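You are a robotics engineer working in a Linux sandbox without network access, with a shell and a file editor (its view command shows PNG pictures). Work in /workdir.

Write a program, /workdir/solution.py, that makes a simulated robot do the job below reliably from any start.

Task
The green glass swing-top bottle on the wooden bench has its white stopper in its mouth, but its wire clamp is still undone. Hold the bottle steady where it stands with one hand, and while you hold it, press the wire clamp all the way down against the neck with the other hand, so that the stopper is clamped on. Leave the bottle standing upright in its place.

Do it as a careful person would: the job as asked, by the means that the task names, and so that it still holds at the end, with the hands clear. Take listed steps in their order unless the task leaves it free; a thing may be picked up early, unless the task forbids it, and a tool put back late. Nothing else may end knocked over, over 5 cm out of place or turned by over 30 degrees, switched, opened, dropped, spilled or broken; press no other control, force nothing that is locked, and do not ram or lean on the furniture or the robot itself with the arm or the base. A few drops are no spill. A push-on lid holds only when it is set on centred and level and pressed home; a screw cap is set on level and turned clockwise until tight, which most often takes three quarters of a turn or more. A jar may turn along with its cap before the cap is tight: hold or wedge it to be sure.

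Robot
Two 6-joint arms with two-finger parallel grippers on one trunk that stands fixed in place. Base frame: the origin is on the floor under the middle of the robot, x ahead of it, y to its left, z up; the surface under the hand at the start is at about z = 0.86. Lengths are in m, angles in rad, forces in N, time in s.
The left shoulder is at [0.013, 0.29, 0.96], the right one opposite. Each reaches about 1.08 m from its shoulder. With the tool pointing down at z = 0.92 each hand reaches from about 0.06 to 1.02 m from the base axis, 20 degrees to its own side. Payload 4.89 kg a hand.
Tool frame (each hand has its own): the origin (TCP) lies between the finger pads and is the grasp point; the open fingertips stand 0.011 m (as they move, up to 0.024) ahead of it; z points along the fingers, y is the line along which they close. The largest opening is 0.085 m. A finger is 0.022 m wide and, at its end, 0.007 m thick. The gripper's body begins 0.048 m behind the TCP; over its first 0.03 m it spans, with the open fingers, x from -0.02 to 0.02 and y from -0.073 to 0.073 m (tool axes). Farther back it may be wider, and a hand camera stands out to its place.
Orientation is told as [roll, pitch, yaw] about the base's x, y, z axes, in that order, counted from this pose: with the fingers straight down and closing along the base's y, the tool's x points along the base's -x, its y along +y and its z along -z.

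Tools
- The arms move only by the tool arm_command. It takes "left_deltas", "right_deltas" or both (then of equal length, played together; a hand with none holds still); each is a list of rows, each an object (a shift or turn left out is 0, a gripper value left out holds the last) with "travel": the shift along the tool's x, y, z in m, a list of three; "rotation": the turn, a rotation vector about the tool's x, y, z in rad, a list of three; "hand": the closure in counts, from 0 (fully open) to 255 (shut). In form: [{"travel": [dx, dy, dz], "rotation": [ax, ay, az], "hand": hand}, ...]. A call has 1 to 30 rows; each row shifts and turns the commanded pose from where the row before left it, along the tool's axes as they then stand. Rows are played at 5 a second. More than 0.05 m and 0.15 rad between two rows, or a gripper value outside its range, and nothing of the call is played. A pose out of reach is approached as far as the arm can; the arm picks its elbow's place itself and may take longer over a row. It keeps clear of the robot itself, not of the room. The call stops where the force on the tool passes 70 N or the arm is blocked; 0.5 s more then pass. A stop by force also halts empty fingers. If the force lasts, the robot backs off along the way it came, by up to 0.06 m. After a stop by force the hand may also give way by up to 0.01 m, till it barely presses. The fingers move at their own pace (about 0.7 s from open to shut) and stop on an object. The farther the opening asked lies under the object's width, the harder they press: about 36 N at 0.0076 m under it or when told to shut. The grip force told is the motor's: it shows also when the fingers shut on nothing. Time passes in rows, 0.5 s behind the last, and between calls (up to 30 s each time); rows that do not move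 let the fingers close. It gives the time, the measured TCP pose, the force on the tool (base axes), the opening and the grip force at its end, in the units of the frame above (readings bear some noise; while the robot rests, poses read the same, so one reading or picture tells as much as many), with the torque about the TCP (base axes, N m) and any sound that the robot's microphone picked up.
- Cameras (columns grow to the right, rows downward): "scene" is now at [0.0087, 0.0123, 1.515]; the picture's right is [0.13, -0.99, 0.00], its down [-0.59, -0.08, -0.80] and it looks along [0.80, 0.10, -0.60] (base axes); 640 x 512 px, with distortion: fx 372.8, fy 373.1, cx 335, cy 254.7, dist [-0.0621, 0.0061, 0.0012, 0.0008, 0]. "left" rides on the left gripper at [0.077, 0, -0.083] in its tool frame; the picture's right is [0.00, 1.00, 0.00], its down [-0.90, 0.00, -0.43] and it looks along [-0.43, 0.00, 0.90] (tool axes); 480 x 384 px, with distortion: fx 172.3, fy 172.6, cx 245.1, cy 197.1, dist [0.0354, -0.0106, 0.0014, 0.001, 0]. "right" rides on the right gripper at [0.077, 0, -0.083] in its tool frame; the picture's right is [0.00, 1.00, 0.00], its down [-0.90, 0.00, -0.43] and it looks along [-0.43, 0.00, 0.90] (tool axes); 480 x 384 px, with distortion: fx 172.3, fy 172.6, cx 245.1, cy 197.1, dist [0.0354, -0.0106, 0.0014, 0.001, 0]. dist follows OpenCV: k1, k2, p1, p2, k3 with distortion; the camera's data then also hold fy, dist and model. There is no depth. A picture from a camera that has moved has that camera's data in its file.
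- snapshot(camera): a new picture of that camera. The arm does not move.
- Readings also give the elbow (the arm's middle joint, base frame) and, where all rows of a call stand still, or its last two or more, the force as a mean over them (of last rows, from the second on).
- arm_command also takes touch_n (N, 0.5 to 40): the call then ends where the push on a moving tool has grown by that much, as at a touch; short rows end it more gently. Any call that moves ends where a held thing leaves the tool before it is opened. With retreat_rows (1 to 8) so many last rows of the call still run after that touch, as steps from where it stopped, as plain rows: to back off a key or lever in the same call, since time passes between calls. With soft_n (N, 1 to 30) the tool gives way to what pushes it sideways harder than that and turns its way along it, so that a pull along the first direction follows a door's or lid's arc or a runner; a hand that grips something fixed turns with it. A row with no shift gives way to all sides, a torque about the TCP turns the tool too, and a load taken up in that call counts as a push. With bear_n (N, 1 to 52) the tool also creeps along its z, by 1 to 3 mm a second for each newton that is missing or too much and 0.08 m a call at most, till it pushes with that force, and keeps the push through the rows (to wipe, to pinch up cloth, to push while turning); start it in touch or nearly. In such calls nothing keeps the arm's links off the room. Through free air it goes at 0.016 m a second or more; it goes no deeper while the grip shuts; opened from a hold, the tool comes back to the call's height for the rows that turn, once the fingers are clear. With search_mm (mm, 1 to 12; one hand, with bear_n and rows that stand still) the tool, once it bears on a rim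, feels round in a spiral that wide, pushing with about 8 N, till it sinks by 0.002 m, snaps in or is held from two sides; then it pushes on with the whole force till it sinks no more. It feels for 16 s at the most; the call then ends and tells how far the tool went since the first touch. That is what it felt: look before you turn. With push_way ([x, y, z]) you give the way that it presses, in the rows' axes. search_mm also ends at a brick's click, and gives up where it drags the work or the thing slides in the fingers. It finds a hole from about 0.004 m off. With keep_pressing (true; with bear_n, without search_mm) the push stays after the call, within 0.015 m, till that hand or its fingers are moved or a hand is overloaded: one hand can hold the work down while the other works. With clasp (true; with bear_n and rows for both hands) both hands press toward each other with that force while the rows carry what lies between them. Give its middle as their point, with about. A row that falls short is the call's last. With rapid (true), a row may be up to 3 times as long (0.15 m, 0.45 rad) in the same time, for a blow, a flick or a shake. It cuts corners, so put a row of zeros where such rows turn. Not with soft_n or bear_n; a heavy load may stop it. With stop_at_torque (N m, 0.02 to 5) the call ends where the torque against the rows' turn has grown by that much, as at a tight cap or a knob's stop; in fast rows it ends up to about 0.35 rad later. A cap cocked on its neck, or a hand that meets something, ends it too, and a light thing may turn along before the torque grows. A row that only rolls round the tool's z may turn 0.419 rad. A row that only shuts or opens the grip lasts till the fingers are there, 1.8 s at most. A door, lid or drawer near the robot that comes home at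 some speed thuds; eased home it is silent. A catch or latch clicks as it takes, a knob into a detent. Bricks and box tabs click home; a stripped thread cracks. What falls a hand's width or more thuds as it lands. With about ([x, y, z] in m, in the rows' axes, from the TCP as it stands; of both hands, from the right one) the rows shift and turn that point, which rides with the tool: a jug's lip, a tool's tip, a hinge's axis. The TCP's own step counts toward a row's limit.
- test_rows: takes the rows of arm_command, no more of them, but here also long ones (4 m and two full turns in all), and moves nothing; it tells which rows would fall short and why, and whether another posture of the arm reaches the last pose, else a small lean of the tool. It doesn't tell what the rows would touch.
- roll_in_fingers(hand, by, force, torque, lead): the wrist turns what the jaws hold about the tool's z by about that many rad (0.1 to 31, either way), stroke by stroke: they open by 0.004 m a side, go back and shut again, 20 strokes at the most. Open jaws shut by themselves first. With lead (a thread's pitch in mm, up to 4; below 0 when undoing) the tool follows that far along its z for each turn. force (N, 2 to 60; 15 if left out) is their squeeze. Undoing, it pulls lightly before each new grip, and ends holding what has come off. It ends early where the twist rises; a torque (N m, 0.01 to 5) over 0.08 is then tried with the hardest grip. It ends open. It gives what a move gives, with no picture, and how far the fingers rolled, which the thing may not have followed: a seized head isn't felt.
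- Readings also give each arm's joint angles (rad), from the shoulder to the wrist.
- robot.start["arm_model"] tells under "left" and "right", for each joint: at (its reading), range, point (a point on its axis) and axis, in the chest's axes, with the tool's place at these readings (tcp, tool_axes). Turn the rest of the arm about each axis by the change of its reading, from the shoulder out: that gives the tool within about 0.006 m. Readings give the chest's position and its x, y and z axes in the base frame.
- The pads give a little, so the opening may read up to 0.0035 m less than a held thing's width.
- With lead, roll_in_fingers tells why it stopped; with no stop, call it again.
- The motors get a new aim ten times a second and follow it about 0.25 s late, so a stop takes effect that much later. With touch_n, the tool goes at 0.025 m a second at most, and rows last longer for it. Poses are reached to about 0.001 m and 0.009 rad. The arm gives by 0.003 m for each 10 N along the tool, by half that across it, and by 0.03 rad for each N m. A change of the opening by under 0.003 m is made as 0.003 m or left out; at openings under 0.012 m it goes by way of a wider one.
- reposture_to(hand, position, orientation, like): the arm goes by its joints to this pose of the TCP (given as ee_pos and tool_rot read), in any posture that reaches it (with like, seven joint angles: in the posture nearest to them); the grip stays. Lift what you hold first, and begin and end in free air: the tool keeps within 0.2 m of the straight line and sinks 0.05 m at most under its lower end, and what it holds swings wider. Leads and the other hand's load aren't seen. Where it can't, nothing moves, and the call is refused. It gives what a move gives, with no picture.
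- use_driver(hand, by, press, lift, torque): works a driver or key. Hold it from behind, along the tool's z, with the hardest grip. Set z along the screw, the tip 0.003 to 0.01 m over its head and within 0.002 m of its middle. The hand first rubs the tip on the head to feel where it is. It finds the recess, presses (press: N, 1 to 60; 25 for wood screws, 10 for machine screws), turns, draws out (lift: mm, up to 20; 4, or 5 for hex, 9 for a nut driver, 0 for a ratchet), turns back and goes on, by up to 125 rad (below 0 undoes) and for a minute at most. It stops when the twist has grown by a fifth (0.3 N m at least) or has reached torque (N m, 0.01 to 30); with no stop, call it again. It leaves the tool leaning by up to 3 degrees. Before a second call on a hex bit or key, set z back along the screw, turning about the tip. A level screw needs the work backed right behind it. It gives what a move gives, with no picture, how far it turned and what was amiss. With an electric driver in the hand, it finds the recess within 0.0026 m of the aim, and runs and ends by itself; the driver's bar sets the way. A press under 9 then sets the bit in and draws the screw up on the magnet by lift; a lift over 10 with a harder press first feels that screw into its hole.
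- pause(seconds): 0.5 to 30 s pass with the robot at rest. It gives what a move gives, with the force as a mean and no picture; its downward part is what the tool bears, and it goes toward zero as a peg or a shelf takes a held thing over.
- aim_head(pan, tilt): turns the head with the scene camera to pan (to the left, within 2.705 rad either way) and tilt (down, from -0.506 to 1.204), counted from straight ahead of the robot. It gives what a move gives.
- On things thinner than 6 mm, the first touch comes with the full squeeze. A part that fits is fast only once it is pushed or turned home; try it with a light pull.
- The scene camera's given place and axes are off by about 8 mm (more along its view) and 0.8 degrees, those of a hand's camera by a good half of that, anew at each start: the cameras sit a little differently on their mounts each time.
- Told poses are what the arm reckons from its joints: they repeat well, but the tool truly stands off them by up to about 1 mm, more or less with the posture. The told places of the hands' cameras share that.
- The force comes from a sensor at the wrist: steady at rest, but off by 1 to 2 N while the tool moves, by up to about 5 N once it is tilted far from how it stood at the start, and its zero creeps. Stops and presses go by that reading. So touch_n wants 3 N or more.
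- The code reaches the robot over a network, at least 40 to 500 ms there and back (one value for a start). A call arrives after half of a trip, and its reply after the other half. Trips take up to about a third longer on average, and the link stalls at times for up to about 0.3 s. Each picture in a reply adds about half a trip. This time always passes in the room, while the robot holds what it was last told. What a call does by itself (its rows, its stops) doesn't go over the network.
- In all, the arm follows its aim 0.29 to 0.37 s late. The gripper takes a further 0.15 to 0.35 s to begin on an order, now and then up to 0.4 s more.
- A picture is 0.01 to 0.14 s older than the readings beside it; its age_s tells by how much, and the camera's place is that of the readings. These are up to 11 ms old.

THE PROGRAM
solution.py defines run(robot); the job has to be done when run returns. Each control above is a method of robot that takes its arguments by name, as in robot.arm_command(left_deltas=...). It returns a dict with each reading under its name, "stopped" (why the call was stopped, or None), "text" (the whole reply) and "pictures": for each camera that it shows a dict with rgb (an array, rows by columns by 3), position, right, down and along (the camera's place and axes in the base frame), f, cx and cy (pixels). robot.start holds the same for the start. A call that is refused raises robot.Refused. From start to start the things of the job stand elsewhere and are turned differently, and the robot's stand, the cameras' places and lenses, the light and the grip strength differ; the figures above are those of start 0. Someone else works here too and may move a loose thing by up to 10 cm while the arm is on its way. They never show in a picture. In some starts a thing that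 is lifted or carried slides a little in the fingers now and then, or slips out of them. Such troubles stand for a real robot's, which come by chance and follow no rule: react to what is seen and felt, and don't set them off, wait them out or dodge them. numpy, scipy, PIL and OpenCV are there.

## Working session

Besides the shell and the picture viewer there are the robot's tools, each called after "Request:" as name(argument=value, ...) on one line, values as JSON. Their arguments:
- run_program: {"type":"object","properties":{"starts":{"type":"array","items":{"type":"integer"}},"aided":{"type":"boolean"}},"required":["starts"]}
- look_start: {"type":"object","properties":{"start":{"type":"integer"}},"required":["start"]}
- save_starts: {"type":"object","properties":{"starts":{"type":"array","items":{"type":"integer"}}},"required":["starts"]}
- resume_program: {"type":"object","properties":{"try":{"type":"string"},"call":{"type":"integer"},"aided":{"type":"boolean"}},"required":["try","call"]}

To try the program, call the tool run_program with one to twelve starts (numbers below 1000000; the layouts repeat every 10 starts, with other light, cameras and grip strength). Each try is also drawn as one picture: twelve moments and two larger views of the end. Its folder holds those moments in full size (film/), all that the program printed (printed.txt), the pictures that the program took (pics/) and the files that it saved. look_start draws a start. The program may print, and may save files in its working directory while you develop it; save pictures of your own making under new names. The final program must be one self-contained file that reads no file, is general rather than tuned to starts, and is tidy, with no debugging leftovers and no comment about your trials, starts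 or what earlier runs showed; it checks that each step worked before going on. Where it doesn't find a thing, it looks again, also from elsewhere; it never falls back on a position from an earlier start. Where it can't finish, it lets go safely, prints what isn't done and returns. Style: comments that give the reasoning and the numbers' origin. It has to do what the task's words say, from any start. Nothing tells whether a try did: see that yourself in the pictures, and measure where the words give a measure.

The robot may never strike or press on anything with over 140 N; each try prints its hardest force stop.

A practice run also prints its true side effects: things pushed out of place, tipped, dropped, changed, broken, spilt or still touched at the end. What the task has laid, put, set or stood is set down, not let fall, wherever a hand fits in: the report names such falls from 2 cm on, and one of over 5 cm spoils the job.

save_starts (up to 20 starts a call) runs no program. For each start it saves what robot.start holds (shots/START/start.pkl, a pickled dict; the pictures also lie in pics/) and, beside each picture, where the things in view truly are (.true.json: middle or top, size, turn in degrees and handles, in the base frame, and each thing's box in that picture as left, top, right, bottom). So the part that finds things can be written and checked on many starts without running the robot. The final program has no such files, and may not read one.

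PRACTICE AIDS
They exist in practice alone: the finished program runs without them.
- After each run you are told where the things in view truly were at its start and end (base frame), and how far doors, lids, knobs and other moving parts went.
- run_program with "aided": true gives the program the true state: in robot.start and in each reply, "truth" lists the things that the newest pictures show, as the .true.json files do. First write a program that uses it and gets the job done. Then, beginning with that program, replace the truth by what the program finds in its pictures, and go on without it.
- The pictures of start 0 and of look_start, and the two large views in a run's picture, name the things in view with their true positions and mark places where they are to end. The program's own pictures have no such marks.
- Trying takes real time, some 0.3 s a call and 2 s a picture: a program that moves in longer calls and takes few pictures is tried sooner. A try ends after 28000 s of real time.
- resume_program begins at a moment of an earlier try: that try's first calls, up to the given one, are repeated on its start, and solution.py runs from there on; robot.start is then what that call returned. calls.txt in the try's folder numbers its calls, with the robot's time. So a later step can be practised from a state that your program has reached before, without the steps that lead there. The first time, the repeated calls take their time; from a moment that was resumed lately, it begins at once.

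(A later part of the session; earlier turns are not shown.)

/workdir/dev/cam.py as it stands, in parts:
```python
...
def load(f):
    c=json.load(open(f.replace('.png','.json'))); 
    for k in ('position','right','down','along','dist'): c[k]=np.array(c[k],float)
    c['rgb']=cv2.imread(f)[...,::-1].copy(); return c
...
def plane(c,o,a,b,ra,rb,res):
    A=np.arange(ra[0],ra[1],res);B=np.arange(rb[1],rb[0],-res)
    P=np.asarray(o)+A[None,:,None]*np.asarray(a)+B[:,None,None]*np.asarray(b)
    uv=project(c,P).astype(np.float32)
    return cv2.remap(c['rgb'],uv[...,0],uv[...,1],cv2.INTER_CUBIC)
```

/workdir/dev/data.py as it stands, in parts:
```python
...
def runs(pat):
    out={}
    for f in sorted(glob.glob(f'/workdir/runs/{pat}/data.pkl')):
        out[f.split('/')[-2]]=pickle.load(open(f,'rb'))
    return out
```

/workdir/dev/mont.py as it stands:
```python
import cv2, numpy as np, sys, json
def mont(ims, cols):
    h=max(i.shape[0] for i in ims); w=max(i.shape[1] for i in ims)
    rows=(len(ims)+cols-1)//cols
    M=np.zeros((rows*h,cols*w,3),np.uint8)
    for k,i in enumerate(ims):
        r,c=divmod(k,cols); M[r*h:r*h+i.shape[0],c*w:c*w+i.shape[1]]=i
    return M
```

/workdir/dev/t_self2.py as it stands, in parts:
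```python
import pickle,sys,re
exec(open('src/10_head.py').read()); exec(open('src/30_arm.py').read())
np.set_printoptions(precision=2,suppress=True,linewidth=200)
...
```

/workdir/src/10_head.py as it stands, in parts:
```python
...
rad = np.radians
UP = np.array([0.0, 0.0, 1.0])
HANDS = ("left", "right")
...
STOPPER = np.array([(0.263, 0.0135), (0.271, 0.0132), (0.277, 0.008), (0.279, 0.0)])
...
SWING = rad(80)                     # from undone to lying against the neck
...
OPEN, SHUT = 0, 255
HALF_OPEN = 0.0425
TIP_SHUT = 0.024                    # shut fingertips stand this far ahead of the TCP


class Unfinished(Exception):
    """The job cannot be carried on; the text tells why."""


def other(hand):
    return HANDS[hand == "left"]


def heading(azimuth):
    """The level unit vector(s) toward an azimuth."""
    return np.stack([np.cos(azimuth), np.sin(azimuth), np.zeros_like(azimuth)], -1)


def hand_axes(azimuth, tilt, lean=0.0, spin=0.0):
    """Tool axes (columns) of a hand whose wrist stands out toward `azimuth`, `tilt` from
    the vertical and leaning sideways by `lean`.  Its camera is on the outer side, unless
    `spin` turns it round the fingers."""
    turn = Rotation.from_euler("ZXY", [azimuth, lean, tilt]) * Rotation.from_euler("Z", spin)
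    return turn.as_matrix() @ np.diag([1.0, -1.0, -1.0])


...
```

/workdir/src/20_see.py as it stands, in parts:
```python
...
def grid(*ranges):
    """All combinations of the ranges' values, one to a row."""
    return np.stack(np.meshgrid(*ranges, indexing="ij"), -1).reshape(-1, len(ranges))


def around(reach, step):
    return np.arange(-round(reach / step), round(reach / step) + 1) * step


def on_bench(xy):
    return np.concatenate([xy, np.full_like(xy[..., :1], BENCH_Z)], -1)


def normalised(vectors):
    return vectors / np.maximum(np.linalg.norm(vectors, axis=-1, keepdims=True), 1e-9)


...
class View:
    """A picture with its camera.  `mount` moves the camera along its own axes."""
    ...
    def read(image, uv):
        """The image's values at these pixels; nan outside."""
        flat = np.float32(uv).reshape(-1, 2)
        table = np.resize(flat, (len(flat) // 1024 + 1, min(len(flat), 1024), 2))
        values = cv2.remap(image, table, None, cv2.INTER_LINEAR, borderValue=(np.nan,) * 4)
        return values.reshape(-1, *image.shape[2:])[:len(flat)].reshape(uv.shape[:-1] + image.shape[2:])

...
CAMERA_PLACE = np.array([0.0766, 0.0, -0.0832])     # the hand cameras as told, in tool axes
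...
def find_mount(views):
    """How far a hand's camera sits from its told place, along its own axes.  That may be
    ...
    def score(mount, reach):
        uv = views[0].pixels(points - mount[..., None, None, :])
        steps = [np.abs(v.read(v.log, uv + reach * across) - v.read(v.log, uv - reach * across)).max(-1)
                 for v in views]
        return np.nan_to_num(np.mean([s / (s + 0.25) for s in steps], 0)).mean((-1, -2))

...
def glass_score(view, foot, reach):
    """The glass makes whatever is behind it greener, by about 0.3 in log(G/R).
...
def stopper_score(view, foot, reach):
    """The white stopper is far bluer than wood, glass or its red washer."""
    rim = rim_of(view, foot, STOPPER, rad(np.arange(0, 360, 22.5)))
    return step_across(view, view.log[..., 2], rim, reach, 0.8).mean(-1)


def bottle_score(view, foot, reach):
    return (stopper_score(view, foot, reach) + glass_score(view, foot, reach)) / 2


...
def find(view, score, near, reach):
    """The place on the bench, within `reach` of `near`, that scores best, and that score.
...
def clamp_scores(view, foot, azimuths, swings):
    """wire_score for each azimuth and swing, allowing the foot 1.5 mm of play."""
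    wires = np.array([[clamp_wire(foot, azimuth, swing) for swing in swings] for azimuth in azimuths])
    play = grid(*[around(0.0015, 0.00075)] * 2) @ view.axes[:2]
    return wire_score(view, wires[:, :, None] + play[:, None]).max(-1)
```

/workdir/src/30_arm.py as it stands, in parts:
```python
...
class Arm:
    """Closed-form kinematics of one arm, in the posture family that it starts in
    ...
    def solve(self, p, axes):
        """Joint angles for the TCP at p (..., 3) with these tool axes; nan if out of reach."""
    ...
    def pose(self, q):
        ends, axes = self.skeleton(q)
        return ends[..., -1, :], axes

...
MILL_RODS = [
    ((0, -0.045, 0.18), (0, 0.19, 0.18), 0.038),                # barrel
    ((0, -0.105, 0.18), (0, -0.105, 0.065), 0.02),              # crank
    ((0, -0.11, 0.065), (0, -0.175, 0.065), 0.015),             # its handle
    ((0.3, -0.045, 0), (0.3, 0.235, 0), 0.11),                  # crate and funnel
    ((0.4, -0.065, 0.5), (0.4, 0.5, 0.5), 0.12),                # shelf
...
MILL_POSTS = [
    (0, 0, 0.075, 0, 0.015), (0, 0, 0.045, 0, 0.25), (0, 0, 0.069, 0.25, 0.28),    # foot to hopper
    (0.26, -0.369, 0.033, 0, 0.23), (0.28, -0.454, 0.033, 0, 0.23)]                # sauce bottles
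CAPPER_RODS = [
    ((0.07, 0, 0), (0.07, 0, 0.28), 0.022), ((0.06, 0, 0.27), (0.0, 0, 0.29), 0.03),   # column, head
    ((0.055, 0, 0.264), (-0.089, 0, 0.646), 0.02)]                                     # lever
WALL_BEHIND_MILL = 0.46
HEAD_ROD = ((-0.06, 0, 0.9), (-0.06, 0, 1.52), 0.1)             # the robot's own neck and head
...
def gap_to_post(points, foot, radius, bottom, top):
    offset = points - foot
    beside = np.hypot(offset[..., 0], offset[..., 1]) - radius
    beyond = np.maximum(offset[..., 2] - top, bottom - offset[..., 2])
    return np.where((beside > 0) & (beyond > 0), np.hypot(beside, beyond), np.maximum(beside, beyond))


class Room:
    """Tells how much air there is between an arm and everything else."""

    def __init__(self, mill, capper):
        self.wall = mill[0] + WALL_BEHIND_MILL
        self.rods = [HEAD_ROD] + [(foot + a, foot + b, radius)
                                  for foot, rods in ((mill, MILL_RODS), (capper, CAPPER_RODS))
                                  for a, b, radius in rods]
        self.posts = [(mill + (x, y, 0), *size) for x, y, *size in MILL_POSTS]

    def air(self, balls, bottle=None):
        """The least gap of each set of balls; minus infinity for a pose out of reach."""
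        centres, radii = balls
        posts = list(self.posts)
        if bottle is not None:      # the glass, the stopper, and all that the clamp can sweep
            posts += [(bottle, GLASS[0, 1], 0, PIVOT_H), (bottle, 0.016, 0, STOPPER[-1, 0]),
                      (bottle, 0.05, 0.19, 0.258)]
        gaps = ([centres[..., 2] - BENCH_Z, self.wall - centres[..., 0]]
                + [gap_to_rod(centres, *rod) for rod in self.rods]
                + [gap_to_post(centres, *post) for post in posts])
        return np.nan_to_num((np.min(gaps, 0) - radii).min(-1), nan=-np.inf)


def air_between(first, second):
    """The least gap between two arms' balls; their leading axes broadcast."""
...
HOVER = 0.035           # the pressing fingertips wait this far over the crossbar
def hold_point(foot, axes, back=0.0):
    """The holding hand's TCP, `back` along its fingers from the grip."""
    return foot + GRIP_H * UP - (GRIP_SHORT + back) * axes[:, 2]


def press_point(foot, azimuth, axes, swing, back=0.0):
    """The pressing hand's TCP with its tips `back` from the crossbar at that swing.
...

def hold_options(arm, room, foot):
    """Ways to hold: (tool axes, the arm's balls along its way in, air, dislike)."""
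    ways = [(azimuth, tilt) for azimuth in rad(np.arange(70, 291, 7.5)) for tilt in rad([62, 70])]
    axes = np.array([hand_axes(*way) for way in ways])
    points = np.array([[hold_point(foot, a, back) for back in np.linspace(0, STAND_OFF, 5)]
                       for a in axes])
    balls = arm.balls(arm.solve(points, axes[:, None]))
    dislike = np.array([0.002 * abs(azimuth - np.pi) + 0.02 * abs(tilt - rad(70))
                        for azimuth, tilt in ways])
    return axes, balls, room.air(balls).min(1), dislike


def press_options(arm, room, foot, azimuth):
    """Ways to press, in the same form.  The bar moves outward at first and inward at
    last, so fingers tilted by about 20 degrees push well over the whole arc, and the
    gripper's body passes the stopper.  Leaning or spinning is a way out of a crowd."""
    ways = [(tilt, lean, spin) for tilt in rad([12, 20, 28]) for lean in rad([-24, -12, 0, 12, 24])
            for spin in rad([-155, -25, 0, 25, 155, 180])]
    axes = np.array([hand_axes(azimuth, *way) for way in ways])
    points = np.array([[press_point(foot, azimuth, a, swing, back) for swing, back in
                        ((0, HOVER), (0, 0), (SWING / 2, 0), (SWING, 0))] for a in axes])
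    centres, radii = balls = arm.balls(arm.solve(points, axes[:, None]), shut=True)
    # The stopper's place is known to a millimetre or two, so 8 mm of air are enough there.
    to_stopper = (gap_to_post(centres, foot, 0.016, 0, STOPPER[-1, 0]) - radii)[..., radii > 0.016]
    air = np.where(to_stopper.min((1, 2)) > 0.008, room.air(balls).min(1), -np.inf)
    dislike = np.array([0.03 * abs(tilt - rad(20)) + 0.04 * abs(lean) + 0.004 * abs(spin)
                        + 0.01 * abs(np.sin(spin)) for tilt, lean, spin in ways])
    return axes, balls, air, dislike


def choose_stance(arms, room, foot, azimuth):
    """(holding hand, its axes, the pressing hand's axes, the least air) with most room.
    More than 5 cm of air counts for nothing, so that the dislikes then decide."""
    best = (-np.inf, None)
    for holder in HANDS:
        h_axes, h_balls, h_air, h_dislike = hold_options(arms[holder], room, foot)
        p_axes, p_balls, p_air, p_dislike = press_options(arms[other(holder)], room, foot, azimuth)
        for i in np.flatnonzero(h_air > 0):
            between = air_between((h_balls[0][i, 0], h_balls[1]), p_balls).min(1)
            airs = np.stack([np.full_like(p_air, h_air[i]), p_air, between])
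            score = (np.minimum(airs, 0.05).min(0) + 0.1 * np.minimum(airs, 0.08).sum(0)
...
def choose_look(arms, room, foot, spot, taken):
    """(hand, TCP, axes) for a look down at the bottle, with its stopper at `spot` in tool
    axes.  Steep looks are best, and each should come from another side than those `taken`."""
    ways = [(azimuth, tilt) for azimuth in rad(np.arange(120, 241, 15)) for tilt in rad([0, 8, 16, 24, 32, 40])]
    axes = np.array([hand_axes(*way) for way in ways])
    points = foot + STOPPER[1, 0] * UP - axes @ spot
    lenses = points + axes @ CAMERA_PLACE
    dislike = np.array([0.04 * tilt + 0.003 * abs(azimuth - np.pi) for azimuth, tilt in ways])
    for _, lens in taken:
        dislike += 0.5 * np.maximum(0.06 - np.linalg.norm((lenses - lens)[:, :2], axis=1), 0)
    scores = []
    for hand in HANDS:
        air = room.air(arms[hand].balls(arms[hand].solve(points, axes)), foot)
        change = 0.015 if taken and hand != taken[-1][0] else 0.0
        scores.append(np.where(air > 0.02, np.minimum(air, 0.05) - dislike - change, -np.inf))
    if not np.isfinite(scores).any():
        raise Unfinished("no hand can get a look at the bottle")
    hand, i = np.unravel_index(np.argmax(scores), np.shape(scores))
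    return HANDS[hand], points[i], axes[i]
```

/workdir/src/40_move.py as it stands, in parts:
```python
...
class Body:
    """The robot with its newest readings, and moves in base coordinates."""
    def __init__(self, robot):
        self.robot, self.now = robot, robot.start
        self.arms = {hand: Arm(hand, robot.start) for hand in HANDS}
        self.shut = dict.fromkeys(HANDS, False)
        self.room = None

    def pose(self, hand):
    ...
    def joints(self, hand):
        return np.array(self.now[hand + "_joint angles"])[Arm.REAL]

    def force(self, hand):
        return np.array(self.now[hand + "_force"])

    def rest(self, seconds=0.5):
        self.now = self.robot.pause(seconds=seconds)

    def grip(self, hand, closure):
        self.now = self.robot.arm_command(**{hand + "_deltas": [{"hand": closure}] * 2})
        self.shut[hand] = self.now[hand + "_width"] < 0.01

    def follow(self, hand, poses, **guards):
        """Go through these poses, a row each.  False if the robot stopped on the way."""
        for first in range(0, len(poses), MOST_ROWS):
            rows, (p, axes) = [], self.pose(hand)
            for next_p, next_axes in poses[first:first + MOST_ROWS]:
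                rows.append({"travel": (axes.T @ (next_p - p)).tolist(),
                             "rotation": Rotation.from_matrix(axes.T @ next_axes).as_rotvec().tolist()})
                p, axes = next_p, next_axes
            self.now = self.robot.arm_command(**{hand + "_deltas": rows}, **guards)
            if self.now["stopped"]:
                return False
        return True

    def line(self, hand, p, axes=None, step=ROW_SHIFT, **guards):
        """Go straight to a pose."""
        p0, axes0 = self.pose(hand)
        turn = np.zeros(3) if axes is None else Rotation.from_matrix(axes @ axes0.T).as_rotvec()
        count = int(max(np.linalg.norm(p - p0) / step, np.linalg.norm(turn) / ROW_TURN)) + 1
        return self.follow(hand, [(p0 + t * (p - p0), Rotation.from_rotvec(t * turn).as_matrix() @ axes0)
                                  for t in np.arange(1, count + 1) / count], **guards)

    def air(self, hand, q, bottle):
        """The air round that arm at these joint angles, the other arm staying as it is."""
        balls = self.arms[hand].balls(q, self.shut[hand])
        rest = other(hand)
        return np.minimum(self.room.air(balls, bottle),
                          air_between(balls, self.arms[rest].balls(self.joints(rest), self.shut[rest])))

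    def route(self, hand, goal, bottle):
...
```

```bash
cd /workdir; cat > dev/t_hold.py <<'E'
import sys,time,json,pickle; sys.path.insert(0,'dev')
from mont import *; from data import *
for f in ('10_head','20_see'): exec(open(f'src/{f}.py').read())
np.set_printoptions(precision=1,suppress=True,linewidth=200)
R=runs('004_*'); R.update(runs('005_*')); ims=[]
def second(v,score,f,c0,reach):
    P=c0[:2]+grid(*[around(reach,.005)]*2); P=P[np.linalg.norm(P-f[:2],axis=1)>.04]
    c=np.concatenate([score(v,on_bench(p),.006) for p in np.array_split(P,8)])
    return c.max()
for n,r in R.items():
    M={h:find_mount([View(r['start']['pictures'][h])]) for h in HANDS}; line=[]
    for d in r['data']:
        true=np.array(d['truth']['swing-top bottle']['centre'][:2]+[.86]); az=rad(d['truth']['swing-top bottle']['yaw']+90)
        if d['tag'] in ('H1','H2','F'):
            v=View(d['pic'],M[d['cam']]); f,s=find(v,glass_score,true,.12); y=d['pose'][1][:,1]
            line.append(f"{d['tag']} lat {(f-true)@y*1000:.1f} dep {(f-true)@np.cross(y,UP)*1000:.1f} {s:.2f}/{second(v,glass_score,true,true,.12):.2f}")
        if d['tag'] in ('D','E2'):
            v=View(d['pic'],M[d['cam']]); f,s=find(v,bottle_score,true,.02)
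            line.append(d['tag']+str(clamp_scores(v,f,az+rad([-4,0,4]),rad([0,20,40,60,76,80])).max(0).round(2).tolist()))
    if line: print(n[4:],' | '.join(line),flush=True)
E
python dev/t_hold.py
```

```text
start18 H1 lat -0.8 dep 2.5 0.59/0.47 | H2 lat -0.4 dep 2.0 0.63/0.31 | D[0.38, 0.22, 0.15, 0.15, 0.13, 0.13] | E2[0.31, 0.29, 0.4, 0.32, 0.35, 0.34] | F lat -0.9 dep 2.0 0.59/0.47
start2 H1 lat -0.2 dep 0.0 0.58/0.36 | H2 lat 0.5 dep 1.4 0.57/0.26 | D[0.46, 0.23, 0.16, 0.15, 0.15, 0.15] | E2[0.38, 0.36, 0.38, 0.48, 0.49, 0.5] | F lat -0.7 dep -0.4 0.56/0.38
start5 H1 lat -0.2 dep 3.6 0.63/0.34 | H2 lat -0.6 dep 2.6 0.61/0.39 | D[0.37, 0.26, 0.2, 0.19, 0.18, 0.17] | E2[0.31, 0.41, 0.61, 0.55, 0.64, 0.66] | F lat 0.1 dep 3.3 0.64/0.33
start6 H1 lat -1.8 dep 5.6 0.63/0.46 | H2 lat -0.5 dep 4.8 0.63/0.33 | D[0.32, 0.16, 0.14, 0.1, 0.1, 0.09] | E2[0.25, 0.32, 0.55, 0.54, 0.56, 0.56] | F lat -1.8 dep 5.2 0.62/0.47
start9 H1 lat -0.6 dep 0.4 0.61/0.51 | H2 lat -1.2 dep 0.4 0.64/0.27 | D[0.52, 0.47, 0.31, 0.17, 0.22, 0.18] | E2[0.16, 0.17, 0.14, 0.16, 0.3, 0.35] | F lat -0.6 dep 0.9 0.59/0.52
start10 H1 lat -0.3 dep 2.3 0.64/0.39 | H2 lat 0.3 dep 1.2 0.64/0.36
start11 H1 lat -1.9 dep 1.4 0.63/0.40 | H2 lat -0.8 dep 1.1 0.63/0.31 | D[0.51, 0.17, 0.13, 0.13, 0.12, 0.11] | E2[0.4, 0.18, 0.24, 0.37, 0.38, 0.39] | F lat -1.6 dep 2.3 0.64/0.41
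start13 H1 lat -1.2 dep -0.2 0.67/0.42 | H2 lat -1.4 dep -0.5 0.60/0.31 | D[0.41, 0.23, 0.15, 0.16, 0.14, 0.14] | E2[0.2, 0.33, 0.62, 0.53, 0.64, 0.67] | F lat -0.6 dep -0.4 0.67/0.41
start17 H1 lat -0.2 dep 5.7 0.65/0.47 | H2 lat 0.6 dep 4.9 0.61/0.30 | D[0.26, 0.17, 0.17, 0.16, 0.14, 0.15] | E2[0.37, 0.33, 0.56, 0.4, 0.37, 0.36] | F lat 0.4 dep 5.2 0.64/0.46
start19 H1 lat -0.6 dep -0.7 0.58/0.46 | H2 lat -0.4 dep -0.8 0.62/0.34 | D[0.52, 0.43, 0.41, 0.22, 0.21, 0.17] | E2[0.14, 0.13, 0.16, 0.1, 0.28, 0.39] | F lat -0.7 dep -1.1 0.59/0.47
```

```bash
cd /workdir; python - <<'E'
p='src/20_see.py'; s=open(p).read()
s=s.replace('''def bottle_score(view, foot, reach):
    return (stopper_score(view, foot, reach) + glass_score(view, foot, reach)) / 2
''','''def bottle_from_above(view, foot, reach):
    return 0.5 * stopper_score(view, foot, reach) + 0.5 * glass_score(view, foot, reach)


def bottle_from_afar(view, foot, reach):
    """The stopper counts for less here, as it may stand before the white wall."""
    return 0.3 * stopper_score(view, foot, reach) + 0.7 * glass_score(view, foot, reach)
''')
open(p,'w').write(s)

p='src/30_arm.py'; s=open(p).read()
s=s.replace('''    """Tells how much air there is between an arm and everything else."""

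    def __init__(self, mill, capper):
        self.wall = mill[0] + WALL_BEHIND_MILL
        self.rods = [HEAD_ROD] + [(foot + a, foot + b, radius)
                                  for foot, rods in ((mill, MILL_RODS), (capper, CAPPER_RODS))
                                  for a, b, radius in rods]
        self.posts = [(mill + (x, y, 0), *size) for x, y, *size in MILL_POSTS]
''','''    """Tells how much air there is between an arm and all that is known to be there."""

    def __init__(self, mill=None, capper=None):
        self.wall, self.rods, self.posts = np.inf, [HEAD_ROD], []
        if mill is not None:
            self.wall = mill[0] + WALL_BEHIND_MILL
            self.rods += [(mill + a, mill + b, radius) for a, b, radius in MILL_RODS]
            self.posts += [(mill + (x, y, 0), *size) for x, y, *size in MILL_POSTS]
        if capper is not None:
            self.rods += [(capper + a, capper + b, radius) for a, b, radius in CAPPER_RODS]
''')
a=s.index('def hold_options'); 
s=s[:a]+'''def hold_options(arm, room, foot):
    """Ways to hold: tool axes, the arm's balls along its way in, air, and a dislike
    (in m of air that it is worth to avoid that way)."""
    ways = [(azimuth, tilt) for azimuth in rad(np.arange(70, 291, 7.5)) for tilt in rad([62, 70])]
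    axes = np.array([hand_axes(*way) for way in ways])
    points = np.array([[hold_point(foot, a, back) for back in np.linspace(0, STAND_OFF, 5)]
                       for a in axes])
    balls = arm.balls(arm.solve(points, axes[:, None]))
    dislike = np.array([0.002 * abs(azimuth - np.pi) + 0.02 * abs(tilt - rad(70))
                        for azimuth, tilt in ways])
    return axes, balls, room.air(balls).min(1), dislike


def press_options(arm, room, foot, azimuth):
    """Ways to press, in the same form.  The bar moves outward at first and inward at
    last, so fingers tilted by about 20 degrees push well over the whole arc, and the
    gripper's body passes the stopper.  Leaning or spinning is a way out of a crowd."""
    ways = [(tilt, lean, spin) for tilt in rad([12, 20, 28]) for lean in rad(np.arange(-36, 37, 12))
            for spin in rad([-155, -25, 0, 25, 155, 180])]
    axes = np.array([hand_axes(azimuth, *way) for way in ways])
    points = np.array([[press_point(foot, azimuth, a, swing, back) for swing, back in
                        ((0, HOVER), (0, 0), (SWING / 2, 0), (SWING, -0.01))] for a in axes])
    centres, radii = balls = arm.balls(arm.solve(points, axes[:, None]), shut=True)
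    # The stopper's place is known to a millimetre or two, so 8 mm of air are enough there.
    to_stopper = (gap_to_post(centres, foot, 0.016, 0, STOPPER[-1, 0]) - radii)[..., radii > 0.016]
    air = np.where(to_stopper.min((1, 2)) > 0.008, room.air(balls).min(1), -np.inf)
    dislike = np.array([0.03 * abs(tilt - rad(20)) + 0.04 * abs(lean) + 0.004 * abs(spin)
                        + 0.01 * abs(np.sin(spin)) for tilt, lean, spin in ways])
    return axes, balls, air, dislike


def choose_press(options, holder_balls, holder_air=np.inf):
    """(merit, axes) of the best way to press beside that holding arm.  The tightest gap
    counts most; over 5 cm it counts no more, so that the dislikes then decide."""
    axes, balls, air, dislike = options
    airs = np.stack([np.full_like(air, holder_air), air, air_between(holder_balls, balls).min(1)])
    merit = np.minimum(airs, 0.05).min(0) + 0.1 * np.minimum(airs, 0.08).sum(0) - dislike
    merit[airs.min(0) < 0.003] = -np.inf
    return merit.max(), axes[merit.argmax()]


def choose_hold(arms, room, foot, azimuth, failed):
    """(hand, axes) of the hold that leaves the best way to press, unlike those `failed`."""
    best = (-np.inf, None, None)
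    for hand in HANDS:
        presses = press_options(arms[other(hand)], room, foot, azimuth)
        all_axes, (centres, radii), airs, dislikes = hold_options(arms[hand], room, foot)
        for axes, way_in, air, dislike in zip(all_axes, centres, airs, dislikes):
            if air > 0 and not any(h == hand and a[:, 2] @ axes[:, 2] > 0.97 for h, a in failed):
                merit = choose_press(presses, (way_in[0], radii), air)[0] - dislike
                if merit > best[0]:
                    best = (merit, hand, axes)
    if best[1] is None:
        raise Setback("there is no room for both hands at the bottle")
    return best[1:]
'''
open(p,'w').write(s)

p='src/10_head.py'; s=open(p).read()
s=s.replace('''class Unfinished(Exception):
    """The job cannot be carried on; the text tells why."""''','''class Setback(Exception):
    """A step did not work; the text tells which.""\"'''.replace('\\"','"'))
s=s.replace("HALF_OPEN = 0.0425\n","")
open(p,'w').write(s)

p='src/40_move.py'; s=open(p).read()
s=s.replace('Unfinished','Setback')
s=s.replace('''        self.shut = dict.fromkeys(HANDS, False)
        self.room = None
''','''        self.room = Room()
        self.clicks = 0

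    def do(self, control, **arguments):
        """Call one of the robot's controls and keep its readings, and count the clicks heard."""
        self.now = getattr(self.robot, control)(**arguments)
        self.clicks += "click" in str(self.now.get("heard"))
''')
s=s.replace('''    def rest(self, seconds=0.5):
        self.now = self.robot.pause(seconds=seconds)

    def grip(self, hand, closure):
        self.now = self.robot.arm_command(**{hand + "_deltas": [{"hand": closure}] * 2})
        self.shut[hand] = self.now[hand + "_width"] < 0.01
''','''    def width(self, hand):
        return self.now[hand + "_width"]

    def balls(self, hand, q=None):
        return self.arms[hand].balls(self.joints(hand) if q is None else q, self.width(hand) < 0.01)

    def grip(self, hand, closure):
        self.do("arm_command", **{hand + "_deltas": [{"hand": closure}] * 2})
''')
s=s.replace('''            self.now = self.robot.arm_command(**{hand + "_deltas": rows}, **guards)''','''            self.do("arm_command", **{hand + "_deltas": rows}, **guards)''')
s=s.replace('''        balls = self.arms[hand].balls(q, self.shut[hand])
        rest = other(hand)
        return np.minimum(self.room.air(balls, bottle),
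                          air_between(balls, self.arms[rest].balls(self.joints(rest), self.shut[rest])))
''','''        balls = self.balls(hand, q)
        return np.minimum(self.room.air(balls, bottle), air_between(balls, self.balls(other(hand))))
''')
open(p,'w').write(s)
E
cat > src/50_job.py <<'E'


# ----------------------------------------------------------------------------------
# The job
# ----------------------------------------------------------------------------------

# Parked hands are high, near the shoulders and out of the scene camera's way.
PARK = {"left": np.array([0.3, 0.36, 1.3]), "right": np.array([0.3, -0.36, 1.3])}
DOWN = hand_axes(np.pi, 0.0)
# Where the stopper is to be, in tool axes, for a first wide look and for close ones.
WIDE, CLOSE = np.array([0.01, 0.0, 0.13]), np.array([0.035, 0.0, 0.075])
# Things that are there score 0.35 to 0.7; the bench and what else is on it stay under 0.27.
SEEN = 0.29
AZIMUTHS = rad(np.arange(0, 360, 3))
MOST_PUSH = 58      # a catch takes up to 40 N, and the fingers push some 30 degrees off its way


class Bottle:
    """Where the bottle stands and where its clamp points, from all looks since it last moved."""

    def __init__(self, foot):
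        self.foot, self.weight = foot, 1e-3 * np.eye(2)
        self.lenses, self.clamp = [], []

    def add(self, foot, weight):
        """A weighted mean: each measure counts only in the directions in which it is sharp."""
        self.weight = self.weight + weight[:2, :2]
        shift = np.linalg.solve(self.weight, weight[:2, :2] @ (foot - self.foot)[:2])
        self.foot = self.foot + np.append(shift, 0)

    @property
    def azimuth(self):
        scores = np.mean(self.clamp, 0)
        top = np.maximum(scores - 0.85 * scores.max(), 0) * self.near_peak(scores)
        return np.angle(top @ np.exp(1j * AZIMUTHS))

    @staticmethod
    def near_peak(scores):
        return np.cos(AZIMUTHS - AZIMUTHS[scores.argmax()]) > np.cos(rad(25))

    def clamp_is_plain(self):
        """Two looks at least, in which one azimuth stands out from all others."""
        if len(self.clamp) < 2:
            return False
        scores = np.mean(self.clamp, 0)
        return scores.max() > max(SEEN, 1.4 * scores[~self.near_peak(scores)].max())


class Job:
    def __init__(self, robot):
        self.robot, self.body = robot, Body(robot)
        self.mounts = {"scene": np.zeros(3)}
        self.bottle = self.mill = self.capper = self.holder = None
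        self.ways_out = {}      # for a hand at the bottle: where it first has to go back to
        self.failed_holds = []
        self.latched = False

    def view(self, camera):
        return View(self.robot.snapshot(camera=camera)["pictures"][camera], self.mounts.get(camera, np.zeros(3)))

    def travel(self, hand, p, axes):
        self.body.travel(hand, p, axes, self.bottle and self.bottle.foot)

    def withdraw(self, hand):
        """Take that hand straight back from the bottle, if it is there, and open it."""
        if hand == self.holder:
            self.body.grip(hand, OPEN)
            self.holder = None
        if hand in self.ways_out:
            self.body.line(hand, self.ways_out.pop(hand), step=0.02)
        if self.body.width(hand) < 0.083:
            self.body.grip(hand, OPEN)

    def park(self, hand):
        self.withdraw(hand)
        if np.linalg.norm(self.body.pose(hand)[0] - PARK[hand]) > 0.01:
            self.travel(hand, PARK[hand], DOWN)

    def clear_hands(self):
        """The holding hand is the last to leave."""
        hands = sorted(HANDS, key=lambda hand: hand == self.holder)
        try:
            self.park(hands[0])
        finally:
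            self.park(hands[1])

    def measure_mounts(self):
        for hand in HANDS:
            if hand not in self.mounts:
                self.mounts[hand] = find_mount([View(self.robot.start["pictures"][hand]), self.view(hand)])

    def look_over_bench(self):
        """Find the bottle, the mill and the capper roughly, turning the head as far as needed."""
        scores = (bottle_from_afar, mill_score, capper_score)
        best = [(None, -np.inf)] * 3
        for pan, tilt in ((0.0, 0.7), (0.45, 0.7), (-0.45, 0.7), (0.0, 0.9)):
            self.body.do("aim_head", pan=pan, tilt=tilt)
            view = self.view("scene")
            best = [max(old, find(view, score, 0.65 * heading(pan), 0.45), key=lambda found: found[1])
                    for old, score in zip(best, scores)]
            if min(score for _, score in best) > SEEN:
                break
        # Even a faint find is taken: a close look checks the bottle, and it does no harm to
        # keep away from a mill that is not there.
        self.bottle, self.mill, self.capper = Bottle(best[0][0]), best[1][0], best[2][0]
        self.body.room = Room(self.mill, self.capper)

    def look_down(self, hands, spot, reach):
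        """Take the best of these hands over the bottle and find it: (hand, view, its foot).
        Steep looks are best, and each should come from another side than those before."""
        ways = grid(rad(np.arange(75, 286, 15)), rad(np.arange(0, 49, 8)))
        axes = np.array([hand_axes(*way) for way in ways])
        points = self.bottle.foot + STOPPER[1, 0] * UP - axes @ spot
        dislike = 0.04 * ways[:, 1] + 0.003 * np.abs(ways[:, 0] - np.pi)
        for lens in self.bottle.lenses:
            apart = np.linalg.norm((points + axes @ CAMERA_PLACE - lens)[:, :2], axis=1)
            dislike += 0.5 * np.maximum(0.06 - apart, 0)
        airs = np.array([self.body.air(hand, self.body.arms[hand].solve(points, axes), self.bottle.foot)
                         for hand in hands])
        if airs.max() < 0.02:
            raise Setback("no hand can get a look at the bottle")
        merit = np.where(airs >= 0.02, np.minimum(airs, 0.05) - dislike, -np.inf)
        h, i = np.unravel_index(merit.argmax(), merit.shape)
        self.travel(hands[h], points[i], axes[i])
        view = self.view(hands[h])
        self.bottle.lenses.append(view.position)
        foot, score = find(view, bottle_from_above, self.bottle.foot, reach)
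        return hands[h], view, foot if score > SEEN else None

    def note(self, view, foot):
        """Add a look from above to what is known.  A hand's camera is good to about 2 mm
        across its line of sight; a bottle that is 8 mm off has been moved."""
        sight = normalised(foot + STOPPER[1, 0] * UP - view.position)
        across = np.eye(3) - np.outer(sight, sight)
        if np.linalg.norm(across @ (foot - self.bottle.foot)) > 0.008:
            self.bottle = Bottle(foot)
            self.bottle.lenses.append(view.position)
        self.bottle.add(foot, across)
        self.bottle.clamp.append(clamp_scores(view, foot, AZIMUTHS, [0.0])[:, 0])

    def survey(self):
        """Find the bottle and its clamp exactly."""
        hand, view, foot = self.look_down(HANDS, WIDE, 0.15)
        # The scene camera is off by up to 2.5 cm on the bench; this view is much better.
        self.mill, self.capper = (
            place if score > SEEN else rough for rough, (place, score) in
            ((self.mill, find(view, mill_score, self.mill, 0.04)),
             (self.capper, find(view, capper_score, self.capper, 0.04))))
        self.body.room = Room(self.mill, self.capper)
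        for _ in range(5):
            if foot is not None:
                self.note(view, foot)
            if self.bottle.clamp_is_plain():
                return self.park(hand)
            _, view, foot = self.look_down([hand], WIDE if foot is None else CLOSE, 0.15)
        raise Setback("the bottle's clamp is not to be seen")

    def take_hold(self):
        """Come in level with the body, looking twice on the way: the open fingers have only
        6 mm to spare on either side, and the least push would tip the bottle."""
        body, bottle = self.body, self.bottle
        hand, axes = choose_hold(body.arms, body.room, bottle.foot, bottle.azimuth, self.failed_holds)
        sideways = np.outer(axes[:, 1], axes[:, 1])
        self.failed_holds.append((hand, axes))
        self.travel(hand, hold_point(bottle.foot, axes, STAND_OFF), axes)
        self.ways_out[hand] = body.pose(hand)[0]
        for back in (0.06, 0.0):
            foot, score = find(self.view(hand), glass_score, bottle.foot, 0.12)
            if score < SEEN or np.linalg.norm(foot - bottle.foot) > 0.015:
                self.failed_holds.pop()
                raise Setback("the bottle is no longer where it was")
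            bottle.add(foot, sideways)
            if not body.line(hand, hold_point(bottle.foot, axes, back), touch_n=5):
                raise Setback("the holding hand met something on its way in")
        self.holder = hand
        body.grip(hand, SHUT)
        # The body is 72 mm thick; the pads give and tilt, so they may read some mm less.
        if not 0.056 < body.width(hand) < 0.077:
            raise Setback("the fingers did not close on the bottle")
        bottle.add(body.pose(hand)[0], 10 * sideways)   # they have centred it between them
        self.ways_out[hand] = body.pose(hand)[0] - STAND_OFF * axes[:, 2]

    def press(self, hand, outward):
        """Follow the crossbar down its arc, `outward` of where it is thought to be, and
        push it home.  True if it clicked."""
        body, azimuth = self.body, self.bottle.azimuth
        foot = self.bottle.foot + outward * heading(azimuth)
        merit, axes = choose_press(press_options(body.arms[hand], body.room, foot, azimuth),
                                   body.balls(self.holder))
        if np.isinf(merit):
            raise Setback("there is no room to press the clamp")
        body.grip(hand, SHUT)
        self.travel(hand, press_point(foot, azimuth, axes, 0.0, HOVER), axes)
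        self.ways_out[hand] = press_point(foot, azimuth, axes, SWING, 0.07) + 0.015 * heading(azimuth)
        body.do("pause", seconds=0.5)
        free, clicks = body.force(hand), body.clicks
        # The clamp swings loosely until its last few degrees.
        body.follow(hand, [(press_point(foot, azimuth, axes, 0.0, back), axes) for back in (0.02, 0.01)]
                    + [(press_point(foot, azimuth, axes, swing), axes) for swing in rad(np.arange(0, 73, 6))],
                    touch_n=10)
        # Then it takes a firm push, in its own plane.  The arms give, so that each step of
        # 2.5 mm adds only some 3 N.
        along_bar = heading(azimuth + np.pi / 2)
        push = normalised(axes[:, 2] - (axes[:, 2] @ along_bar) * along_bar)
        home = press_point(foot, azimuth, axes, SWING)
        for _ in range(30):
            if (body.clicks > clicks or np.linalg.norm(body.force(hand) - free) > MOST_PUSH
                    or (body.pose(hand)[0] - home) @ push > 0.015):     # slipped off the bar
                break
            body.do("arm_command", **{hand + "_deltas": [{"travel": (0.0025 * push @ axes).tolist()}, {}]})
        self.withdraw(hand)
        return body.clicks > clicks

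    def clamp_down(self):
        """Press till the clamp has clicked.  A miss is tried again a little farther in, then out."""
        hand = other(self.holder)
        _, view, foot = self.look_down([hand], CLOSE, 0.03)
        if foot is None:
            raise Setback("the bottle is not to be seen in the hand")
        self.note(view, foot)
        for outward in (0.0, -0.004, 0.004):
            if self.press(hand, outward):
                self.latched = True
                return
        raise Setback("the clamp did not click home")


def run(robot):
    job, trouble = Job(robot), None
    for _ in range(4):
        try:
            try:
                job.clear_hands()
                job.measure_mounts()
                job.look_over_bench()
                job.survey()
                job.take_hold()
                job.clamp_down()
            finally:
                job.clear_hands()
        except (Setback, robot.Refused) as setback:
            trouble = setback
            print("Setback:", setback)
        if job.latched:
            print("The clamp is home.")
            return
    print("Not done: the clamp is not pressed home, as", trouble)
E
cat > dev/wrap.py <<'E'


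import pickle,time
_run=run
def run(robot):
    np.set_printoptions(precision=3,suppress=True,linewidth=200)
    log=open('log.txt','w'); data=[]
    def L(*a): print(*a,file=log,flush=True)
    G=globals(); S={}
    def wrap(owner,name,after):
        f=getattr(owner,name) if not isinstance(owner,dict) else owner[name]
        def g(*a,**k):
            r=f(*a,**k); after(r,*a,**k); return r
        if isinstance(owner,dict): owner[name]=g
        else: setattr(owner,name,g)
    snap=robot.snapshot
    def view(self,camera):
        s=snap(camera=camera); S['job']=self
        data.append(dict(cam=camera,pic=s['pictures'][camera],truth=s.get('truth'),mount=self.mounts.get(camera),foot=self.bottle and self.bottle.foot,az=self.bottle.azimuth if self.bottle and self.bottle.clamp else None,holder=self.holder,clicks=self.body.clicks))
        return View(s['pictures'][camera],self.mounts.get(camera,np.zeros(3)))
    Job.view=view
    wrap(G,'find',lambda r,v,sc,near,reach:L('find',sc.__name__,r[0][:2],round(r[1],2)))
    wrap(G,'find_mount',lambda r,v:L('mount',r*1000))
    def noted(r,self,v,f):
        b=self.bottle; s=b.clamp[-1]; m=np.mean(b.clamp,0)
        L('note',b.foot[:2].round(4).tolist(),'az',round(np.degrees(b.azimuth)%360,1),'this',np.degrees(AZIMUTHS[s.argmax()]).round(),round(s.max(),2),round(s[~b.near_peak(s)].max(),2),'mean',round(m.max(),2),round(m[~b.near_peak(m)].max(),2),'steep',np.degrees(np.arccos(-normalised(f+.27*UP-v.position)[2])).round())
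    wrap(Job,'note',noted)
    wrap(G,'choose_hold',lambda r,*a:L('hold',r[0],np.degrees(Rotation.from_matrix(r[1]@np.diag([1.,-1,-1])).as_euler('ZXY'))))
    wrap(Job,'take_hold',lambda r,self:L('held',self.body.width(self.holder),self.body.now[self.holder+'_grip_force'],self.bottle.foot[:2].round(4).tolist()))
    def done(r,self,control,**k):
        n=self.now; j=S.get('job')
        if n.get('stopped') or n.get('heard') or 'out of reach' in n['text']: L('  !',n.get('stopped'),n.get('heard'),[l for l in n['text'].split('\n') if 'out of reach' in l])
        if j and j.holder and other(j.holder) in j.ways_out and j.bottle.clamp:
            h=other(j.holder); az=j.bottle.azimuth; M=np.array([heading(az),heading(az+np.pi/2),UP]); p,ax=self.pose(h)
            if control=='pause': S['f0']=self.force(h); L('press',np.degrees(Rotation.from_matrix(M@ax@np.diag([1.,-1,-1])).as_euler('XYZ')).round(),'foot',j.bottle.foot[:2].round(4).tolist(),'az',round(np.degrees(az)%360,1))
            else:
                F=M@(self.force(h)-S['f0']); S['F']=max(S.get('F',0),np.linalg.norm(F)); S['n']=S.get('n',0)+1
                L('   ',(M@(p-press_point(j.bottle.foot,az,ax,SWING))*1000).round(1),F.round(1),self.width(j.holder))
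    wrap(Body,'do',done)
    try: _run(robot)
    finally:
        print('F %.0f'%S.get('F',0),'steps',S.get('n')); pickle.dump(data,open('data.pkl','wb'))
E
cat > build.sh <<'E'
#!/bin/sh
cd /workdir
cat src/10_head.py src/20_see.py src/30_arm.py src/40_move.py src/50_job.py $@ > solution.py
python -m py_compile solution.py
E
chmod +x build.sh; ./build.sh dev/wrap.py; python -m pyflakes solution.py 2>&1 | head
cat > dev/plan_test.py <<'E'
import pickle,json,time,sys
for f in ('10_head','30_arm'): exec(open(f'src/{f}.py').read())
np.set_printoptions(precision=3,suppress=True)
def euler(R):
    return np.degrees(Rotation.from_matrix(R@np.diag([1.,-1,-1])).as_euler('ZXY')).round()
def pdesc(az,R):
    M=Rotation.from_euler('Z',-az).as_matrix()@R@np.diag([1.,-1,-1]); return np.degrees(Rotation.from_matrix(M).as_euler('XYZ')).round()
def truth(st):
    return {o['name']:o for o in json.load(open(f'shots/{st}/pics/000_scene.true.json'))['things']}
def stance(arms,room,foot,az):
    h,ha=choose_hold(arms,room,foot,az,[]); A=arms[h]; hb=A.balls(A.solve(hold_point(foot,ha),ha))
    o=press_options(arms[other(h)],room,foot,az); m,pa=choose_press(o,hb); j=np.abs(o[0]-pa).sum((1,2)).argmin()
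    hair=min(room.air(A.balls(A.solve(hold_point(foot,ha,b),ha))) for b in np.linspace(0,STAND_OFF,5))
    return h,ha,pa,np.array([hair,o[2][j],air_between(hb,o[1]).min(1)[j]])
if __name__=='__main__':
  for st in range(10):
    s=pickle.load(open(f'shots/{st}/start.pkl','rb')); T=truth(st)
    arms={h:Arm(h,s) for h in HANDS}
    pv=T['tomato mill crank']['pivot']; mill=np.array([pv[0],pv[1]+.085,.86]); pv=T['bottle capper lever']['pivot']; cap=np.array([pv[0]-.055,pv[1],.86])
    b=T['swing-top bottle']; foot=np.array(b['centre'][:2]+[.86]); az=rad(b['yaw']+90)
    room=Room(mill,cap)
    for STAND_OFF in (.13,.16):
        t=time.time(); holder,ha,pa,air=stance(arms,room,foot,az)
        print(st,foot[:2],round(np.degrees(az)%360),holder,euler(ha),pdesc(az,pa),air,round(time.time()-t,2))
    row=[]; STAND_OFF=.13
    for a in range(0,360,20):
        try: r=stance(arms,room,foot,rad(a)); row.append(f'{r[0][0]}{r[3].min()*1000:.0f}')
        except Setback: row.append('--')
    print('    ',' '.join(row))
E
python dev/plan_test.py
```

```text
python3.13: No module named pyflakes
0 [ 0.663 -0.019] 294 right [175.   0.  70.] [ 24.  12. -25.] [0.048 0.059 0.049] 0.31
0 [ 0.663 -0.019] 294 right [175.   0.  70.] [ 24.  12. -25.] [0.048 0.059 0.049] 0.3
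     r61 r62 r60 r49 r49 r49 r49 r46 r40 r34 r32 r32 r33 l40 r45 r44 l4 --
1 [ 0.747 -0.007] 175 right [-147.    0.   70.] [ 0. 20. -0.] [0.032 0.094 0.029] 0.27
1 [ 0.747 -0.007] 175 right [-147.    0.   70.] [ 0. 20. -0.] [0.032 0.094 0.029] 0.27
     -- r39 r45 r47 r45 r43 r37 r32 r32 r27 r27 r32 r34 r40 r39 l9 -- --
2 [0.517 0.034] 235 left [115.   0.  70.] [ 0. 20. -0.] [0.049 0.132 0.049] 0.39
2 [0.517 0.034] 235 left [115.   0.  70.] [ 0. 20. -0.] [0.049 0.132 0.049] 0.36
     l66 r64 r60 r49 r49 r49 r49 r54 r47 r38 l41 l47 l49 l49 l49 r48 l58 l52
3 [ 0.682 -0.01 ] 140 right [-110.    0.   70.] [-0. 20.  0.] [0.049 0.072 0.046] 0.29
3 [ 0.682 -0.01 ] 140 right [-110.    0.   70.] [-0. 20.  0.] [0.049 0.072 0.046] 0.29
     r31 r64 r60 r49 r49 r49 r49 r46 r40 r34 r32 r32 r33 r38 r45 r44 l11 l14
4 [ 0.663 -0.07 ] 204 right [-110.    0.   70.] [-0. 20.  0.] [0.049 0.101 0.032] 0.31
4 [ 0.663 -0.07 ] 204 right [-110.    0.   70.] [-0. 20.  0.] [0.049 0.101 0.032] 0.3
     r66 r61 r60 r49 r49 r49 r49 r46 r40 r34 r32 r32 l34 r41 l44 l43 -- --
5 [0.703 0.101] 154 right [-118.    0.   70.] [ 0. 20.  0.] [0.049 0.071 0.039] 0.32
5 [0.703 0.101] 154 right [-118.    0.   70.] [ 0. 20.  0.] [0.049 0.071 0.039] 0.32
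     r27 r64 r60 r49 r49 r49 r49 r44 r37 r32 r32 r32 r33 r38 r42 r48 r48 --
6 [0.529 0.125] 239 left [168.  -0.  70.] [-0. 20. -0.] [0.034 0.109 0.034] 0.33
6 [0.529 0.125] 239 left [175.   0.  70.] [-0. 20. -0.] [0.038 0.109 0.033] 0.31
     r50 r43 r42 r39 r40 r49 r45 r44 r40 r36 r32 l32 l34 l38 l43 r44 r49 l49
7 [0.756 0.104] 216 right [-110.    0.   70.] [ 0. 20. -0.] [0.049 0.093 0.028] 0.28
7 [0.756 0.104] 216 right [-110.    0.   70.] [ 0. 20. -0.] [0.044 0.093 0.028] 0.27
     -- r53 r58 r49 r49 r49 r49 r46 r40 r34 r32 r26 r32 r32 r37 r42 l7 --
8 [ 0.479 -0.062] 275 left [115.   0.  70.] [-0. 20.  0.] [0.049 0.09  0.061] 0.32
8 [ 0.479 -0.062] 275 left [115.   0.  70.] [-0. 20.  0.] [0.049 0.09  0.061] 0.32
     r62 r64 r60 r55 r49 r49 r49 r49 r47 r41 l38 l45 l49 l49 l49 r46 l51 r60
9 [0.677 0.089] 120 right [-110.    0.   70.] [ -0.  12. 180.] [0.043 0.038 0.053] 0.25
9 [0.677 0.089] 120 right [-110.    0.   70.] [ -0.  12. 180.] [0.043 0.038 0.053] 0.25
     r35 r43 r43 r43 r43 r40 r38 r43 r42 r36 r32 r29 r22 r27 r32 r33 r23 --
```

```bash
cd /workdir; sed -i 's/^STAND_OFF = 0.13 .*/STAND_OFF = 0.16        # the holding hand first stops this far back, clear of a bottle moved by 10 cm/' src/30_arm.py; ./build.sh dev/wrap.py
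```

```text
(no output)
```

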